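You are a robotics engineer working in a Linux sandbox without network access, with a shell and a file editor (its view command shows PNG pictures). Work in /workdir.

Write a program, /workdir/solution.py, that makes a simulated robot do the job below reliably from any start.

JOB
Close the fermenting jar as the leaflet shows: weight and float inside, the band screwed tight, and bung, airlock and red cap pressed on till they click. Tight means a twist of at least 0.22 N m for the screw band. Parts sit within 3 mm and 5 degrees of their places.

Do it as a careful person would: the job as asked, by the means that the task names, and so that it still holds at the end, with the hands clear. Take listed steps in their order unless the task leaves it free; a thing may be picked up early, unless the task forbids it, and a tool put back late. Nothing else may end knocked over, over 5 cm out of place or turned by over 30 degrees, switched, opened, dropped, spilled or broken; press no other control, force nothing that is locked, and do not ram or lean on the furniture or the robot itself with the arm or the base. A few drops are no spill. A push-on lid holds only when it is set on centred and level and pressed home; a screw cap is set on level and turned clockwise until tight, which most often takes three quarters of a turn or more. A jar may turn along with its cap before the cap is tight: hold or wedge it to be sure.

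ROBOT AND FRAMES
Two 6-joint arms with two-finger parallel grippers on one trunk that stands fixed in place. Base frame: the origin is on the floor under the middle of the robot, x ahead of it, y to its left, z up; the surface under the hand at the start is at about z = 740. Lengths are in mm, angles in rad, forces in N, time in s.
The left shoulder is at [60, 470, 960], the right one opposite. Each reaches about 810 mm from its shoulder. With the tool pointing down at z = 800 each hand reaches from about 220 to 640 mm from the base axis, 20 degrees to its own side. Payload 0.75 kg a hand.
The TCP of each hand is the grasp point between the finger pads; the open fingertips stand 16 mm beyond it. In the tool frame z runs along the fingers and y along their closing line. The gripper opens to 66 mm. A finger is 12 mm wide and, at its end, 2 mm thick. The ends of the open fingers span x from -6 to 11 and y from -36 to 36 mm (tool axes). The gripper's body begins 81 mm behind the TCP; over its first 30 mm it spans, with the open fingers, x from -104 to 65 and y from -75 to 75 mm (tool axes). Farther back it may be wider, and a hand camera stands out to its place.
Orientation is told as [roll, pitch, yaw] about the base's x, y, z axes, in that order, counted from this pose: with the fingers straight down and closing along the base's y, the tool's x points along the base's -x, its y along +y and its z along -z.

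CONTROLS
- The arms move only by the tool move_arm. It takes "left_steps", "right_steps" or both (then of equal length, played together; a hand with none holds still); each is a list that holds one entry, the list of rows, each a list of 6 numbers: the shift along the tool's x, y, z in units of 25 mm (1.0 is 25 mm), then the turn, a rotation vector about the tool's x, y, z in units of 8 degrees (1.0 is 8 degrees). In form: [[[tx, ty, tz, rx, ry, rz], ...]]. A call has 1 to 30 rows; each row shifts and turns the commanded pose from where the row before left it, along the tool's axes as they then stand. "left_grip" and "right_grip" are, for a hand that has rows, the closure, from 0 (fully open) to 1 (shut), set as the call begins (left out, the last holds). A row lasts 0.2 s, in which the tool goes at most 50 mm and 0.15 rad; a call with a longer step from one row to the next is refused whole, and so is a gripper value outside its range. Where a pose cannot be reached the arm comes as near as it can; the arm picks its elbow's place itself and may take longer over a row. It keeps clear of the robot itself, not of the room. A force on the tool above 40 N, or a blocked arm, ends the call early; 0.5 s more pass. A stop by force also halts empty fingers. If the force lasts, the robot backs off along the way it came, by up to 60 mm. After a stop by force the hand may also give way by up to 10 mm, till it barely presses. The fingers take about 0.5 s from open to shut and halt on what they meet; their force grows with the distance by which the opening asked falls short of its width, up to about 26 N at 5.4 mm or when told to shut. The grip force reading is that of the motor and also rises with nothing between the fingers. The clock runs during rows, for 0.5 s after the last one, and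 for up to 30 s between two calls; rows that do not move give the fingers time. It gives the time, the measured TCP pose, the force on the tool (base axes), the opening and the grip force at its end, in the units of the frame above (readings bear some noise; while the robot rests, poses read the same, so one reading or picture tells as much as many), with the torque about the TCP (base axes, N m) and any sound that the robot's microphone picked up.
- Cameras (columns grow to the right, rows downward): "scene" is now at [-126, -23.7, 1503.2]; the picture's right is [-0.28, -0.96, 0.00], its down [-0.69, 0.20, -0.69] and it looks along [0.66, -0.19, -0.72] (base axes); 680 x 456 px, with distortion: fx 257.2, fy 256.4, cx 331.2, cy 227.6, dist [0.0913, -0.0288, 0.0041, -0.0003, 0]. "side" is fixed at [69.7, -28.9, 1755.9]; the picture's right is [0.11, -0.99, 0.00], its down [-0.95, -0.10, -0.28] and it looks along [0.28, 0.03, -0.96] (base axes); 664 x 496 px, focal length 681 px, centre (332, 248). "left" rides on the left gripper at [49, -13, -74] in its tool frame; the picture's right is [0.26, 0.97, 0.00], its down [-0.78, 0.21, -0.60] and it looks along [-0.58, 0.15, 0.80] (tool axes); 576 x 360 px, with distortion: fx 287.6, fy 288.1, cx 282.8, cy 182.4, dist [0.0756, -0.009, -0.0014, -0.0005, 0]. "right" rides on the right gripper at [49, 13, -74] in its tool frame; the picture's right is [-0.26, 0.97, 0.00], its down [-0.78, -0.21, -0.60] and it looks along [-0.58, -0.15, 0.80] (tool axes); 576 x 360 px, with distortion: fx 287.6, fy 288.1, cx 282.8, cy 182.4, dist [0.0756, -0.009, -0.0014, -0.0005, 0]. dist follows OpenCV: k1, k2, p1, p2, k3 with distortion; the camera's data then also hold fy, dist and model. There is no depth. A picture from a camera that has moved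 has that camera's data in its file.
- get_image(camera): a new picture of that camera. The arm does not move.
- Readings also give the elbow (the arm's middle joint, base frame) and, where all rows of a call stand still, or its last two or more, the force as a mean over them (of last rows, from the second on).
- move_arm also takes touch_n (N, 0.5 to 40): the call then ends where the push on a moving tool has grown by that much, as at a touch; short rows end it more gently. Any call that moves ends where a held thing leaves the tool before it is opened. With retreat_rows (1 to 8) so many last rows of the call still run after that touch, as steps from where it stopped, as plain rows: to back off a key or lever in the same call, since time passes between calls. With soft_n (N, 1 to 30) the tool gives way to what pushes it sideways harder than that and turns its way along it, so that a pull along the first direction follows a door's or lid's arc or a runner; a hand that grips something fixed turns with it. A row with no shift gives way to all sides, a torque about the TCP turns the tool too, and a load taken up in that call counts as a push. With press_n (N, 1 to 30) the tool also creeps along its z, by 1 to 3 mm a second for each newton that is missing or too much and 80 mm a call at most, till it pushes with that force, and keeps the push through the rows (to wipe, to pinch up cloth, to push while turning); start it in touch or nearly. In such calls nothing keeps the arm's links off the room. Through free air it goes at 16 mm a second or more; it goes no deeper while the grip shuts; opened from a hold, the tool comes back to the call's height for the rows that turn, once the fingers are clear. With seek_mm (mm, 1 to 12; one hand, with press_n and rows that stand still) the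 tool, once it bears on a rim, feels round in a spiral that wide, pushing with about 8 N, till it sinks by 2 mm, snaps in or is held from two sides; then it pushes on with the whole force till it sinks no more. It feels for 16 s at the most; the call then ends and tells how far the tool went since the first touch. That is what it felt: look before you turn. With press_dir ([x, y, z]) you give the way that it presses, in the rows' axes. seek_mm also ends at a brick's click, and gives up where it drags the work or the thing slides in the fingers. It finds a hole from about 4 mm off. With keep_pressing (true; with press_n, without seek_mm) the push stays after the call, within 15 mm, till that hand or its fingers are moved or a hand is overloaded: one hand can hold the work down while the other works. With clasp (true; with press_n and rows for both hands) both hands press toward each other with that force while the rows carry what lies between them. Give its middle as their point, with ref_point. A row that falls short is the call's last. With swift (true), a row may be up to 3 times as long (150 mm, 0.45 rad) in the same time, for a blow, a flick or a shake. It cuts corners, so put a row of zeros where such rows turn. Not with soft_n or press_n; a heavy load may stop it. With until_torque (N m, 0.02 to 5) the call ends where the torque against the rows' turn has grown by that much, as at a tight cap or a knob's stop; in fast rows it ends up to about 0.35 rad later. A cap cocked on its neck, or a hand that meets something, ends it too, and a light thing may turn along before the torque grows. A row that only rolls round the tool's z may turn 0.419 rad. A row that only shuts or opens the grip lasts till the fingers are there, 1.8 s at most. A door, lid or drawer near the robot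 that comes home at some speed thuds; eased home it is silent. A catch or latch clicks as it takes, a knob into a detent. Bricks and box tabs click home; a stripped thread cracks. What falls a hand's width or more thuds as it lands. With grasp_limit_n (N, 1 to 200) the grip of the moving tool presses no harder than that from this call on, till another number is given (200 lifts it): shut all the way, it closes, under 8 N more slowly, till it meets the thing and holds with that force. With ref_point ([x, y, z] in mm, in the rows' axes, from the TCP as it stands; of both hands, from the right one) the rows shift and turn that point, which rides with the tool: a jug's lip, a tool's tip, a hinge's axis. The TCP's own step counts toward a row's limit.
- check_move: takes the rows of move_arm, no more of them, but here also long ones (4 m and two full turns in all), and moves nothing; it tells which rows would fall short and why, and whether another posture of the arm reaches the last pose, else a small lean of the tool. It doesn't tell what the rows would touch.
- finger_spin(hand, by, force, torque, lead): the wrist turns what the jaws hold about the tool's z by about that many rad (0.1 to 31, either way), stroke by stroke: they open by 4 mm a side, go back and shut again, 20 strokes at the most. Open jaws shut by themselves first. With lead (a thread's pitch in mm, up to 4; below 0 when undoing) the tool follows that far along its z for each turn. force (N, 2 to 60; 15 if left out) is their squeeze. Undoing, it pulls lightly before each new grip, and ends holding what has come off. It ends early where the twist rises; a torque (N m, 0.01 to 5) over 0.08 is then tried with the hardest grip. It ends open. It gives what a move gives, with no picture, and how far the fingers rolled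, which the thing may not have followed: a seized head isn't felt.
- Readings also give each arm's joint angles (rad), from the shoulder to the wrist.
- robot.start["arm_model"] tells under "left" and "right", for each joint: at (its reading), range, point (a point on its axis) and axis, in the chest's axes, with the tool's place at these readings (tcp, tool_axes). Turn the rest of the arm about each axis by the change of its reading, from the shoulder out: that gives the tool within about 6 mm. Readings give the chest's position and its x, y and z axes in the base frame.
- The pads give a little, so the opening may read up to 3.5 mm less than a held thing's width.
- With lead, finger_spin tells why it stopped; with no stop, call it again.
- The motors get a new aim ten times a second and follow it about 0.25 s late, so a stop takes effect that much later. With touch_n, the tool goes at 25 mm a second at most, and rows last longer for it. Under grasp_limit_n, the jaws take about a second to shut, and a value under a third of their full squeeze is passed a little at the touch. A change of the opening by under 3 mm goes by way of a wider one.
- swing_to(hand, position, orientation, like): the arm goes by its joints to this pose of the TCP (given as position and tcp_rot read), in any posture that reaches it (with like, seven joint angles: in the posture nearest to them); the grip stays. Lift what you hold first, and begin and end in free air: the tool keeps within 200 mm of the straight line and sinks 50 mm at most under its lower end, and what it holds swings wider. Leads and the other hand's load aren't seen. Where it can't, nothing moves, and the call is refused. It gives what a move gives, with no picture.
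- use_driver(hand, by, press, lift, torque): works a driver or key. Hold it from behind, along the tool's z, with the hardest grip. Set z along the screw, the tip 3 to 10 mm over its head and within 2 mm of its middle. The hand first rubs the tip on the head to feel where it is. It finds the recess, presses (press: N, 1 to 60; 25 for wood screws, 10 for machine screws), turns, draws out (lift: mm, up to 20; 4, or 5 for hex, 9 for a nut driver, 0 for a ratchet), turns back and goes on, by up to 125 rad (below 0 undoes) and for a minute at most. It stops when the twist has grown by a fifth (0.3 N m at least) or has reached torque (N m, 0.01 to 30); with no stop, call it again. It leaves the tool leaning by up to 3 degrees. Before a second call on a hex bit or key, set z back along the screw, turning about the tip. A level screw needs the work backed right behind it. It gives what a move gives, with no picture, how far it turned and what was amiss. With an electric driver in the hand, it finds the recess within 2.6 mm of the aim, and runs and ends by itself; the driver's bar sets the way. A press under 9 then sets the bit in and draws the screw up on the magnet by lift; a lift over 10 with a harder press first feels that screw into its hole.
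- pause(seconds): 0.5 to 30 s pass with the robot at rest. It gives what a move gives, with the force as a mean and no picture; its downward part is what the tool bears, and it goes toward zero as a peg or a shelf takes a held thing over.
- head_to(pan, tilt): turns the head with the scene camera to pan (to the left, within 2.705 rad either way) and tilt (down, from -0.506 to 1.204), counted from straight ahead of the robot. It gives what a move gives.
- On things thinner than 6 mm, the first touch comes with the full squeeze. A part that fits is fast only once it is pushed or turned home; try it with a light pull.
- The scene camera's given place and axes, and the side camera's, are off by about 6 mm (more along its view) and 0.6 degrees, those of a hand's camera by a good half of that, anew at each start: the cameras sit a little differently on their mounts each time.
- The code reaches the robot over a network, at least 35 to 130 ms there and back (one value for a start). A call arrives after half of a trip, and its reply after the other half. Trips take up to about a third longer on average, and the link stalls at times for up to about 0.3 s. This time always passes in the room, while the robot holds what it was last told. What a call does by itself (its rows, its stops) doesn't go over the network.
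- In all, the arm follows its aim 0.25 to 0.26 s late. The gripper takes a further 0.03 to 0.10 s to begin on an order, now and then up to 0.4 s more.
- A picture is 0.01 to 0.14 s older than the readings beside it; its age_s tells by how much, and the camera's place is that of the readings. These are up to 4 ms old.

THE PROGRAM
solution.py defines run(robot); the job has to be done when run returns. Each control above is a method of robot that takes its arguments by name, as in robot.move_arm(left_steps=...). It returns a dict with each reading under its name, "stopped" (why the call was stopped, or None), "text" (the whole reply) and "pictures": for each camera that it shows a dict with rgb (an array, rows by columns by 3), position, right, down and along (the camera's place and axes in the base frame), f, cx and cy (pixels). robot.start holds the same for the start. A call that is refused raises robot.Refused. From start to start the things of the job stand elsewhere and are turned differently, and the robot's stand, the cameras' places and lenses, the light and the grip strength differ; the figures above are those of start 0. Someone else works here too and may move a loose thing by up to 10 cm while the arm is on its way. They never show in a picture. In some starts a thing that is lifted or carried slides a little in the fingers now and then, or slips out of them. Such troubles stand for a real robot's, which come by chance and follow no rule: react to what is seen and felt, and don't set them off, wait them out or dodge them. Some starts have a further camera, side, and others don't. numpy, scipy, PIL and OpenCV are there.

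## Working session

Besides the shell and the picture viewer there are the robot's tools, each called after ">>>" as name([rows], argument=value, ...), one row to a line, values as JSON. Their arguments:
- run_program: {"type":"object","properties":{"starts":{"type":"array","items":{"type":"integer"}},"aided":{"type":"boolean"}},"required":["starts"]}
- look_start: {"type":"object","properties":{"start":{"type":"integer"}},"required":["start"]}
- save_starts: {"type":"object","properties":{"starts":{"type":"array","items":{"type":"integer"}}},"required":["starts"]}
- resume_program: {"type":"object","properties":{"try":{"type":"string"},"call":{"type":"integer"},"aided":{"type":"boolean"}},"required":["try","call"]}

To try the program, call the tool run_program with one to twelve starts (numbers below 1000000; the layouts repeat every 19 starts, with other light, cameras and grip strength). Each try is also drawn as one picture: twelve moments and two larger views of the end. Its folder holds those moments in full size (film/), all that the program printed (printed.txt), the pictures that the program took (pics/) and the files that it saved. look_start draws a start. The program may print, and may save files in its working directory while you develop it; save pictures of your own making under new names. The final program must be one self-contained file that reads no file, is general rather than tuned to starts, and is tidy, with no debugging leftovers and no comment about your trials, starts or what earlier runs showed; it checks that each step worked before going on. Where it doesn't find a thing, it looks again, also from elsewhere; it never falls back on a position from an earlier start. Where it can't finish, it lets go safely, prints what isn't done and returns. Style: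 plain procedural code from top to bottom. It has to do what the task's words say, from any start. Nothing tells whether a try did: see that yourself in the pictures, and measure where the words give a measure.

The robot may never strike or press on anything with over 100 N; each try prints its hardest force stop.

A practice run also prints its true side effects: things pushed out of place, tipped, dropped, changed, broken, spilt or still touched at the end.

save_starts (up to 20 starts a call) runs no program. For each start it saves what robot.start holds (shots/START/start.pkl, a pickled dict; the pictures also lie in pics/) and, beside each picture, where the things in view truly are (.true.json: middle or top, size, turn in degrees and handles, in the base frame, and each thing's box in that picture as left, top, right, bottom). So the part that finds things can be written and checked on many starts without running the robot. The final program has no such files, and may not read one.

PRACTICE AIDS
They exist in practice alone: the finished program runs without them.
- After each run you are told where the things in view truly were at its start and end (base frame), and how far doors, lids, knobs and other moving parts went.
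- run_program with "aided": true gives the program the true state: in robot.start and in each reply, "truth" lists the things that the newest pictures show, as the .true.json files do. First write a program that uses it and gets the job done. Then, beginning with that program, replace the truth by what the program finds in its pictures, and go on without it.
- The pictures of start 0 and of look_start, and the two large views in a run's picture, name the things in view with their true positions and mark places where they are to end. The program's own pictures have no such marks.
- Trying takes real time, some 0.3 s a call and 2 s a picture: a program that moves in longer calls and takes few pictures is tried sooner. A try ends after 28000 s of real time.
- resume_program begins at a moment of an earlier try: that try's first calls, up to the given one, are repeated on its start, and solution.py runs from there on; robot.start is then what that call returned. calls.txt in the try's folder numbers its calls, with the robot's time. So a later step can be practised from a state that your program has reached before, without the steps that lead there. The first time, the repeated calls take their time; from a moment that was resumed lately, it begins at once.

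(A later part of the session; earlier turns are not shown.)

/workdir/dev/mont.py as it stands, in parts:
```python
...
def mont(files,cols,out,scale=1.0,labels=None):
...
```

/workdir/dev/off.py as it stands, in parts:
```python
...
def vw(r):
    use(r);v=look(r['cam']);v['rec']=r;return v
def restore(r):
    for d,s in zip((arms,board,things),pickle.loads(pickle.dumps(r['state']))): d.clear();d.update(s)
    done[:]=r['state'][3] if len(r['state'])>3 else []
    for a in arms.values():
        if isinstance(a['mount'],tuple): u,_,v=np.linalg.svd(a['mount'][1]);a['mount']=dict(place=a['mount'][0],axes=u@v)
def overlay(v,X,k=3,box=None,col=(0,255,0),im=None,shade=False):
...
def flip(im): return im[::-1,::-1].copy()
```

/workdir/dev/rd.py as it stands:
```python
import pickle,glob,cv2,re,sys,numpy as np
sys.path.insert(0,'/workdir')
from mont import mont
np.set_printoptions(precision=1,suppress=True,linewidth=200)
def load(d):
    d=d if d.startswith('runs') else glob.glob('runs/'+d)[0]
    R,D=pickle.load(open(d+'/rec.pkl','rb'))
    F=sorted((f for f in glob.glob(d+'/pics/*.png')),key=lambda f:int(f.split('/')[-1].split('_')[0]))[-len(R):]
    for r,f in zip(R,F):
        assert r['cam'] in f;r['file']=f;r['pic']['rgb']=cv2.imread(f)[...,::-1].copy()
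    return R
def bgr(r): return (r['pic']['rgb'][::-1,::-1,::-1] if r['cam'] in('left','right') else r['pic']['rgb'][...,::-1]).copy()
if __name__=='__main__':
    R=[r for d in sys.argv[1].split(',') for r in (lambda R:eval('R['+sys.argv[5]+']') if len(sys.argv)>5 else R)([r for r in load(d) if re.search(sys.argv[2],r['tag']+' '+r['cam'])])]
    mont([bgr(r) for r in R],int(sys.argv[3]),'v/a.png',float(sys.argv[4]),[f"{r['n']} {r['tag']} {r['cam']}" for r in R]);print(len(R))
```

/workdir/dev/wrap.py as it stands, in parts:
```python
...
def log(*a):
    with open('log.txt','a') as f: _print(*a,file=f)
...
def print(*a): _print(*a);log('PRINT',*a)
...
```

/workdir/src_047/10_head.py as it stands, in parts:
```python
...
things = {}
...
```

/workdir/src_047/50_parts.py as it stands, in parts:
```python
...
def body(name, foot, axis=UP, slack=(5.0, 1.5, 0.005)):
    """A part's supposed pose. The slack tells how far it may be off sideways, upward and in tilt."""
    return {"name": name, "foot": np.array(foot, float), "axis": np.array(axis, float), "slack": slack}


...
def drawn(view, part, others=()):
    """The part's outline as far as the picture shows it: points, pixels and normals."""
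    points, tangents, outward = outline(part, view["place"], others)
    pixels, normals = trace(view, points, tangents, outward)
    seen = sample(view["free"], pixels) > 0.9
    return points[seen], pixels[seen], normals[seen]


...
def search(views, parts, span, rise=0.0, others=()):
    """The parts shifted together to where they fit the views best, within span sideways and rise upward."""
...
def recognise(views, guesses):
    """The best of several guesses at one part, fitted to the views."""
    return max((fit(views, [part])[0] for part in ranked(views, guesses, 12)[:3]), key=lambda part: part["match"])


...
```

View /workdir/v/a.png

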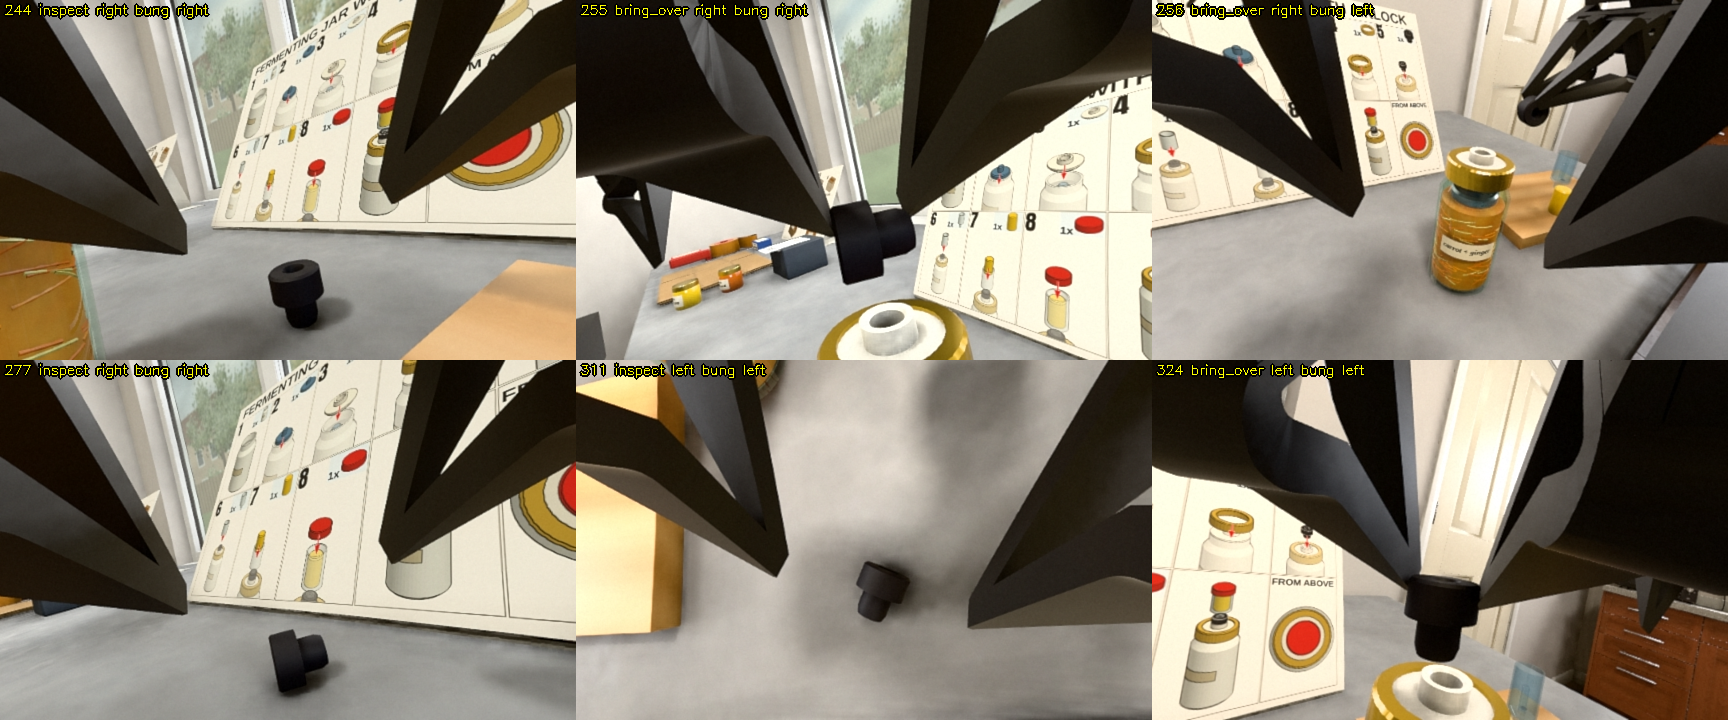

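```bash
cd /workdir && cat src/30_see.py | sed -n 1,135p; cat dev/ov.py; cat dev/off.py
```

```text
# ---------------------------------------------------------------- pictures

def as_view(picture):
    u, _, v = np.linalg.svd(np.array([picture["right"], picture["down"], picture["along"]]).T)
    image = cv2.GaussianBlur(np.asarray(picture["rgb"], np.float32), (0, 0), 0.7)
    return {"place": np.array(picture["position"], float), "axes": u @ v, "image": image,
            "focal": np.array([picture["f"], picture.get("fy", picture["f"])]),
            "centre": np.array([picture["cx"], picture["cy"]]),
            "dist": np.array(picture.get("dist", np.zeros(5))), "tints": {}, "grain": grain(image),
            "free": np.pad(np.ones(np.subtract(image.shape[:2], 8), np.float32), 4)}


def look(hand):
    """A picture of a hand's camera, with the camera's calibrated pose."""
    view = as_view(call("get_image", camera=hand)["pictures"][hand])
    view["hand"] = hand
    view["arms"] = {each: (joints(each), float(reading(each, "grip_width"))) for each in SIDE}
    return locate_view(view)


def camera_pose(hand, q, offset, mount):
    place, axes = forward(hand, q + offset)
    return {"place": place + axes @ mount["place"], "axes": axes @ mount["axes"]}


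def locate_view(view):
    """Set the camera's pose from the calibration, and blank out the fingers of both hands."""
    own = view["hand"]
    view.update(camera_pose(own, view["arms"][own][0], arms[own]["offset"], arms[own]["mount"]))
    view["free"][4:-4, 4:-4] = 1
    height, width = view["free"].shape
    for hand, (q, opening) in view["arms"].items():
        place, axes = forward(hand, q + arms[hand]["offset"])
        for side in (1, -1):
            corners = place + finger_corners(opening, side, 1.55) @ axes.T
            if ((corners - view["place"]) @ view["axes"][:, 2]).min() > 10:
                pixels = project(view, corners)
                if hand == own:
                    pixels = np.vstack([pixels, [width * (side > 0), height]])
                hull = cv2.convexHull(np.round(pixels).astype(np.int32))
                cv2.fillConvexPoly(view["free"], hull, 0)
                cv2.polylines(view["free"], [hull], True, 0, 6)
    return view


def finger_corners(opening, side, length):
    """The corners of a fingertip and of a cut through the finger farther back, in tool axes."""
    corners = np.vstack([FINGER[0], FINGER[0] + length * (FINGER[1] - FINGER[0])])
    return (corners + [0, opening / 2, 0]) * [1, side, 1]


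def project(view, points):
    return lens(view, (points - view["place"]) @ view["axes"])


def lens(view, seen):
    k1, k2, p1, p2, k3 = view["dist"]
    depth = np.maximum(seen[..., 2], 1e-3)
    x, y = np.clip(seen[..., 0] / depth, -1.5, 1.5), np.clip(seen[..., 1] / depth, -1.1, 1.1)
    square = x * x + y * y
    gain = 1 + square * (k1 + square * (k2 + square * k3))
    bent = [x * gain + 2 * p1 * x * y + p2 * (square + 2 * x * x),
            y * gain + 2 * p2 * x * y + p1 * (square + 2 * y * y)]
    return np.stack(bent, axis=-1) * view["focal"] + view["centre"]


def sample(image, pixels, border=cv2.BORDER_CONSTANT):
    if not len(pixels):
        return np.zeros(pixels.shape[:-1] + image.shape[2:])
    grid = pixels.reshape(len(pixels), -1, 2).astype(np.float32)
    values = cv2.remap(image, grid, None, cv2.INTER_LINEAR, borderMode=border)
    return values.reshape(pixels.shape[:-1] + image.shape[2:])


def tint(view, colour):
    """How much each pixel has of a colour, whatever the exposure and the colour cast."""
    if not view["tints"]:
        pixels = view["image"][::4, ::4].reshape(-1, 3) + 8
        pale = pixels[pixels[:, 2] >= np.percentile(pixels[:, 2], 70)]
        r, g, b = np.moveaxis((view["image"] + 8) / np.median(pale, axis=0), -1, 0)
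        red, yellow, blue = (r - g) / (r + g), (g - b) / (g + b), (b - r) / (b + r + 0.25)
        view["tints"].update({
            "red": np.clip(3 * (red - yellow) - 0.4, 0, 1), "yellow": np.clip(2 * yellow - 3 * np.abs(red), 0, 1),
            "orange": np.clip(np.minimum(-3 * blue, 5 * yellow), 0, 2), "wood": np.clip(2 * (r - b), 0, 1.5),
            "blue": np.clip(3 * blue, 0, 1), "pale blue": np.clip(6 * blue, -2, 1.2),
            "white": np.clip(np.minimum(r, b), 0, 1.5), "black": np.clip(1.5 - 2 * np.maximum(r, b), 0, 1)})
    return view["tints"][colour]


def grain(image):
    """The direction of the edges as a doubled angle, of length 1 where an edge is clear."""
    dy, dx = np.gradient(cv2.GaussianBlur(image, (0, 0), 1.0), axis=(0, 1))
    power = (dx * dx + dy * dy).sum(axis=-1, keepdims=True) + 9
    return np.dstack([(dx * dx - dy * dy).sum(axis=-1), 2 * (dx * dy).sum(axis=-1)]) / power


def doubled(normals):
    return np.stack([normals[:, 0] ** 2 - normals[:, 1] ** 2, 2 * normals[:, 0] * normals[:, 1]], -1)


def trace(view, points, tangents, outward):
    """Pixels of points on an outline, and the outline's outward normals in the picture."""
    pixels = project(view, points)
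    along = unit(project(view, points + 0.1 * tangents) - pixels)
    normals = along[:, ::-1] * [1, -1]
    sense = ((project(view, points + 0.1 * outward) - pixels) * normals).sum(axis=1)
    return pixels, normals * np.where(sense < 0, -1, 1)[:, None]


def edges(image, pixels, normals, reach):
    """The edge near each pixel along its normal, with a weight. A grey image must fall outward."""
    steps = np.arange(-reach - 1, reach + 1.01, 0.5)
    lines = pixels[:, None] + steps[:, None] * normals[:, None]
    along = (normals[:, ::-1] * [1, -1])[:, None]
    values = sum(sample(image, lines + k * along, cv2.BORDER_REPLICATE) for k in (-1.5, 0, 1.5)) / 3
    fall = values[:, :-2] - values[:, 2:]
    fall = np.maximum(fall, 0) if image.ndim == 2 else np.linalg.norm(fall, axis=-1)
    before, here, after = fall[:, :-2], fall[:, 1:-1], fall[:, 2:]
    merit = (here >= before) * (here > after) * np.sqrt(here) * np.exp(-(steps[2:-2] / reach) ** 2)
    best = np.arange(len(pixels)), merit.argmax(axis=1)
    curve = np.minimum(before[best] - 2 * here[best] + after[best], -1e-6)
    shift = steps[2:-2][best[1]] + 0.25 * np.clip((before[best] - after[best]) / curve, -1, 1)
    return pixels + shift[:, None] * normals, (merit[best] > 0) * np.clip((here[best] - 2.5) / 12, 0, 1)


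def from_above(views, maps, z):
    """The mean of the views' maps over a level grid at height z, as far as it is seen."""
    total, count = 0.0, 0.1 * len(views)
    for view, values in zip(views, maps):
        pixels = project(view, np.dstack([GRID, np.broadcast_to(z, GRID.shape[:2])]))
        seen = sample(view["free"], pixels)
        total, count = total + seen * sample(values, pixels), count + seen
    return (total / count).astype(np.float32)


# python3 dev/ov.py run:n[,run:n...]  overlays of the observe() that ended at call n (or single pick look)
exec(open('dev/off.py').read())
HT=dict(jar=135,weight=26,lid=18,band=18,bung=24,airlock=76,float=41,cap=12)
_c={}
def rec(d):
    if d not in _c: _c[d]={r['n']:r for r in load_run(d)}
    return _c[d]
def tfoot(r,n): t=r['truth'][n];return np.array([*t['centre'][:2],t['foot_top_z'][0]])
def redo(d,n):
    global look
    R=rec(d);n=min(k for k in R if k>=n);r=R[n];restore(r);tag=r['tag'].split()
    if tag[0]=='pick':
        V=[vw(r)];m=tag[2];return V,fit(V,search(V,[body(m,things[m]['foot'],things[m]['axis'])],12))
    V=[vw(R[n-1]),vw(r)];h=V[0]['hand'];ex=None
    if tag[0] in('bring_over','insert'): ex=load(h)
    if tag[0]=='check_seated': ex=body(tag[2],things['jar']['foot']+level(tag[2])*UP,UP,(3,3,.06))
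    it=iter(V);L=look;look=lambda h:next(it)
    try: return V,list(observe(h,ex).values())
    except RuntimeError as e: print(e);return V,stack()+[ex]*(ex is not None)
    finally: look=L
src=open('src/50_parts.py').read();a=src.index('def fit(');b=src.index('def candidates(')
exec(src[a:b].replace('    return parts','    global FV;FV=views\n    return parts'))
COL=[(0,255,0),(255,0,255),(0,0,255),(255,255,0)]
if __name__=='__main__':
    I=[];N=[];B=int(sys.argv[2]) if len(sys.argv)>2 else 440
    for a in sys.argv[1].split(','):
        if ':' in a: d,a=a.split(':')
        V,P=redo(d,int(a));print(a,[(p['name'],round(float(p.get('match',0)),2)) for p in P])
        for v in FV:
            c=P[-1]['foot']+[0,0,float(sys.argv[4]) if len(sys.argv)>4 else 0];k=max(1,int(round(B/(float(sys.argv[3]) if len(sys.argv)>3 else 100)/288*np.linalg.norm(v['place']-c))));im=None
            for i,p in enumerate(P): im=overlay(v,drawn(v,p,P)[0],k,col=COL[(len(P)-1-i)%4],im=im)
            m=project(v,c)*k;I.append(flip(cv2.getRectSubPix(im,(B,B),(float(m[0]),float(m[1])))));N.append(f"{d[4:]}:{a} {v['hand']}")
    mont(I,1800//B,'v/a.png',1,N)
exec(open('dev/rd.py').read().split("if __name__")[0])
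import time;load_run=load
for f in sorted(glob.glob('src/*.py')): exec(compile(open(f).read(),f,'exec'))
class Mock:
    def get_image(s,camera): return dict(pictures={camera:s.r['pic']})
    def head_to(s,**k): return link['reply']
link['gap']=np.zeros(3);link['bung in doubt']=False
def use(r): link.update(robot=Mock(),reply=r['last'],clicks=0,pops=0);link['robot'].r=r
def vw(r):
    use(r);v=look(r['cam']);v['rec']=r;return v
def restore(r):
    for d,s in zip((arms,board,things),pickle.loads(pickle.dumps(r['state']))): d.clear();d.update(s)
    done[:]=r['state'][3] if len(r['state'])>3 else []
    for a in arms.values():
        if isinstance(a['mount'],tuple): u,_,v=np.linalg.svd(a['mount'][1]);a['mount']=dict(place=a['mount'][0],axes=u@v)
def overlay(v,X,k=3,box=None,col=(0,255,0),im=None,shade=False):
    if im is None:
        im=v['rec']['pic']['rgb'][...,::-1].copy()
        if shade: im[...,2]=np.maximum(im[...,2],(1-v['free'])*110)
        im=cv2.resize(im,None,fx=k,fy=k,interpolation=cv2.INTER_CUBIC)
    uv=project(v,X)
    for p in uv: cv2.circle(im,tuple(np.round((p+0.5)*k-0.5).astype(int).tolist()),0 if k<2 else 1,col,-1)
    if box:
        m=((uv.min(0)+uv.max(0))/2*k).astype(int);im=cv2.getRectSubPix(im,box if isinstance(box,tuple) else (box,box),(float(m[0]),float(m[1])))
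    return im
def flip(im): return im[::-1,::-1].copy()
```

```bash
cd /workdir && cat > dev/saw.py <<'E'
import glob,re,sys,numpy as np
np.set_printoptions(precision=1,suppress=True,linewidth=200)
for d in sorted(glob.glob('runs/'+sys.argv[1])):
    L=open(d+'/log.txt').read().split('\n');o=d[5:]+' '
    for i,l in enumerate(L):
        m=re.search(r'saw .* m ([\d.]+) c .* mid \[(.*?)\] TRUE \[(.*?)\]',l)
        if m:
            e=np.array(m[2].split(),float)-np.array(m[3].split(','),float);w=L[i-1].split()
            o+=f" {w[3][0].upper()}{w[4][:3]}({e[0]:.0f},{e[1]:.0f},{e[2]:.0f})m{float(m[1])*100:.0f}"
    print(o)
E
python3 dev/saw.py '04[67]*'
cat > dev/oi.py <<'E'
# overlays of inspect looks: run:n,...
exec(open('dev/off.py').read())
I=[];N=[]
for a in sys.argv[1].split(','):
    d,n=a.split(':');r=[r for r in load_run(d) if r['n']>=int(n)][0];restore(r);v=vw(r);name=r['tag'].split()[2]
    old=things[name];p=recognise([v],[body(name,old['foot'],old['axis'])]);print(name,old['foot'],p['foot'],p['match'],r['truth'][name]['centre'],r['last'][r['cam']+'_joint angles'],r['pic'].get('age_s'))
    im=overlay(v,drawn(v,p)[0],2);im=overlay(v,drawn(v,old)[0],2,col=(255,0,255),im=im);I.append(flip(im));N.append(a)
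mont(I,min(len(I),2),'v/a.png',1 if len(I)==1 else .75,N)
E
python3 dev/oi.py 047_start207:432
```

```text
046_start192  Ljar(4,-2,-2)m69 Lwei(3,0,1)m73 Rlid(2,-0,-0)m79 Rban(3,-1,-0)m79 Rban(2,0,-1)m70 Rbun(2,-0,-0)m68 Lair(4,-1,-1)m81 Lflo(3,-1,-0)m78 Rcap(3,0,-1)m70
046_start194  Ljar(5,-0,-0)m81 Rwei(7,-1,1)m78 Rlid(7,-2,0)m79 Rban(6,-1,-0)m74 Rbun(9,-2,-1)m66 Rair(11,-0,-3)m77 Rflo(7,-2,-0)m80 Rcap(6,-0,-1)m69
046_start199  Rwei(-1,-2,-0)m69 Rlid(-1,-2,-1)m66 Rban(-1,-2,-2)m68 Rbun(-1,-2,-1)m70 Rair(1,-1,-1)m72 Rflo(0,-2,-1)m66 Rcap(0,-2,-2)m69
046_start200  Ljar(-0,3,0)m66 Rwei(1,2,0)m78 Rlid(1,3,-0)m77 Rban(2,4,-0)m86 Rbun(1,5,-0)m66 Rair(5,8,-2)m88 Rflo(4,2,-1)m70 Rcap(6,2,-1)m67
046_start201  Ljar(9,-2,-1)m75 Lwei(6,-1,0)m65 Lwei(7,0,1)m70 Rlid(6,-1,-0)m76 Rban(6,-1,-1)m75 Rbun(6,-2,-1)m65 Rair(8,-1,-3)m55 Rflo(6,-0,-1)m84 Rcap(6,-0,-2)m67
046_start202  Lwei(0,2,1)m77 Llid(0,2,-0)m85 Rban(-0,3,-1)m79 Rban(-1,4,-1)m79 Rbun(-1,5,0)m77 Rair(0,5,-2)m83 Lflo(0,1,-1)m83 Rcap(-0,3,-1)m72
046_start203  Ljar(-2,-3,-1)m87 Lwei(-3,-2,1)m69 Llid(-4,-2,0)m79 Rban(-4,-1,0)m75 Lbun(-4,-2,-0)m69 Rair(-2,2,-1)m86 Lflo(-3,-3,-1)m81 Rcap(-3,-2,-1)m67
046_start204  Ljar(7,-2,-1)m79 Rwei(7,-1,1)m74 Rlid(7,-2,-1)m77 Rban(7,-1,-1)m76 Rbun(5,-2,-1)m63 Rair(9,-1,-2)m70 Rflo(5,0,-1)m74 Rcap(6,2,-1)m76
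046_start205  Ljar(-2,4,-2)m82 Lwei(-1,4,1)m73 Rlid(-0,4,-2)m81 Rban(1,4,-2)m80 Lbun(-4,4,-1)m68 Rair(1,6,-4)m63 Lflo(0,3,-0)m75 Rcap(5,1,-2)m68
046_start206  Ljar(-6,-6,-1)m68 Rwei(-7,-4,-1)m79 Rlid(-9,-3,-1)m78 Rban(-8,-3,-2)m77 Rbun(-10,-4,-1)m66 Rair(-7,-2,-2)m66 Lflo(-7,-2,0)m76 Rcap(-7,-3,-1)m65
046_start207  Ljar(1,3,-1)m75 Lwei(1,4,1)m77 Rlid(1,6,-0)m76 Rban(2,6,-1)m85 Rbun(-2,6,-1)m63 Rbun(-2,6,-1)m65 Lbun(-0,6,1)m47 Lbun(-1,3,2)m80 Lair(0,4,1)m80 Lair(-0,4,0)m79 Lair(-0,4,1)m81 Lair(-0,4,1)m83
046_start208  Ljar(2,-6,-0)m65 Rwei(0,-5,1)m83 Rlid(-0,-6,0)m77 Rban(-1,-4,-0)m67 Lbun(2,-4,-0)m60 Rair(2,-5,-1)m81 Rflo(-1,-5,-0)m80 Rcap(-2,-4,-1)m68
047_start192  Ljar(4,-2,-1)m68 Lwei(3,-0,2)m73 Rlid(1,0,-0)m76 Rban(2,0,-1)m78 Rbun(1,1,-0)m68 Lair(4,-1,-1)m77 Lflo(3,-1,-0)m75 Rcap(2,1,-1)m67
047_start194  Rwei(8,-0,0)m80 Rlid(8,-1,-1)m77 Rban(8,-1,-1)m72 Rbun(8,-2,-1)m73 Rair(12,0,-4)m73 Rflo(8,-0,-1)m79 Rcap(8,0,-1)m67
047_start199  Rwei(-2,-2,-0)m68 Rlid(-2,-2,-0)m62 Rban(-1,-1,-1)m77 Rbun(-2,-1,-1)m68 Rair(-1,-1,-1)m71 Rflo(-1,-2,-1)m66 Rcap(-1,-2,-2)m67
047_start207  Ljar(1,3,-0)m75 Lwei(2,4,1)m75 Rlid(1,6,-1)m79 Rban(2,7,-2)m87 Rair(1,6,-2)m65 Rbun(-3,5,-1)m68 Rair(5,6,-2)m70 Lflo(0,7,1)m79 Rcap(12,-3,-1)m71 Rcap(7,2,-1)m69
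047_start208  Ljar(3,-6,-0)m65 Lwei(1,-4,1)m72 Rlid(1,-5,-1)m81 Rban(0,-4,-1)m70 Lbun(2,-3,-0)m61 Rair(3,-5,-2)m79 Lflo(0,-3,0)m72 Rcap(-0,-3,-1)m72
047_start209  Ljar(0,0,-1)m81 Rwei(-1,1,0)m72 Rlid(-0,1,-1)m77 Lban(-1,1,0)m88 Rbun(-3,3,-0)m61 Lair(-0,0,-1)m78 Rflo(-0,1,-1)m84 Rcap(1,0,-1)m68
047_start214  Ljar(4,-1,-1)m83
047_start216  Ljar(2,2,-2)m88 Lwei(2,2,1)m72 Llid(2,2,-1)m88 Lban(2,2,-1)m84 Lbun(-0,4,-1)m65 Rair(5,6,-4)m66 Lflo(2,2,0)m76 Lcap(3,1,-1)m69
047_start217  Lwei(4,-1,1)m68 Rlid(4,-3,-1)m77 Lban(4,-4,-1)m75 Rbun(2,-3,-2)m67 Rair(4,-2,-1)m74 Lflo(4,-2,-1)m61 Rcap(5,-1,-2)m66
047_start219  Ljar(0,4,0)m49 Lwei(1,3,0)m67 Llid(-0,4,-0)m58 Rlid(4,2,-1)m56 Lban(2,3,-3)m82 Lbun(0,6,-1)m51 Rair(6,7,-2)m85 Lflo(1,4,-1)m65 Rcap(5,2,-1)m73
047_start221  Lwei(1,2,1)m81 Llid(2,2,-0)m81 Rban(2,2,-2)m81 Rbun(2,1,-0)m70 Rbun(3,2,-0)m85 Rair(2,3,-3)m77 Lflo(2,2,-0)m85 Rcap(2,3,-2)m70
047_start226  Ljar(1,3,-0)m69 Lwei(2,4,1)m76 Rlid(2,6,-1)m81 Rban(3,6,-1)m87 Rair(2,6,-2)m81 Rbun(2,2,-2)m67 Ljar(2,3,0)m65 Lbun(1,5,2)m62 Rair(4,6,-1)m85 Rflo(2,4,-1)m83 Rcap(5,4,-2)m71
cap [ 331.5 -199.3  756.7] [ 340.  -206.   756.6] 0.7132635445430361 [328.0, -203.0, 764.0] [0.757, 0.148, 0.0, 2.634, -0.01, -0.293, 0.033] 0.027
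```

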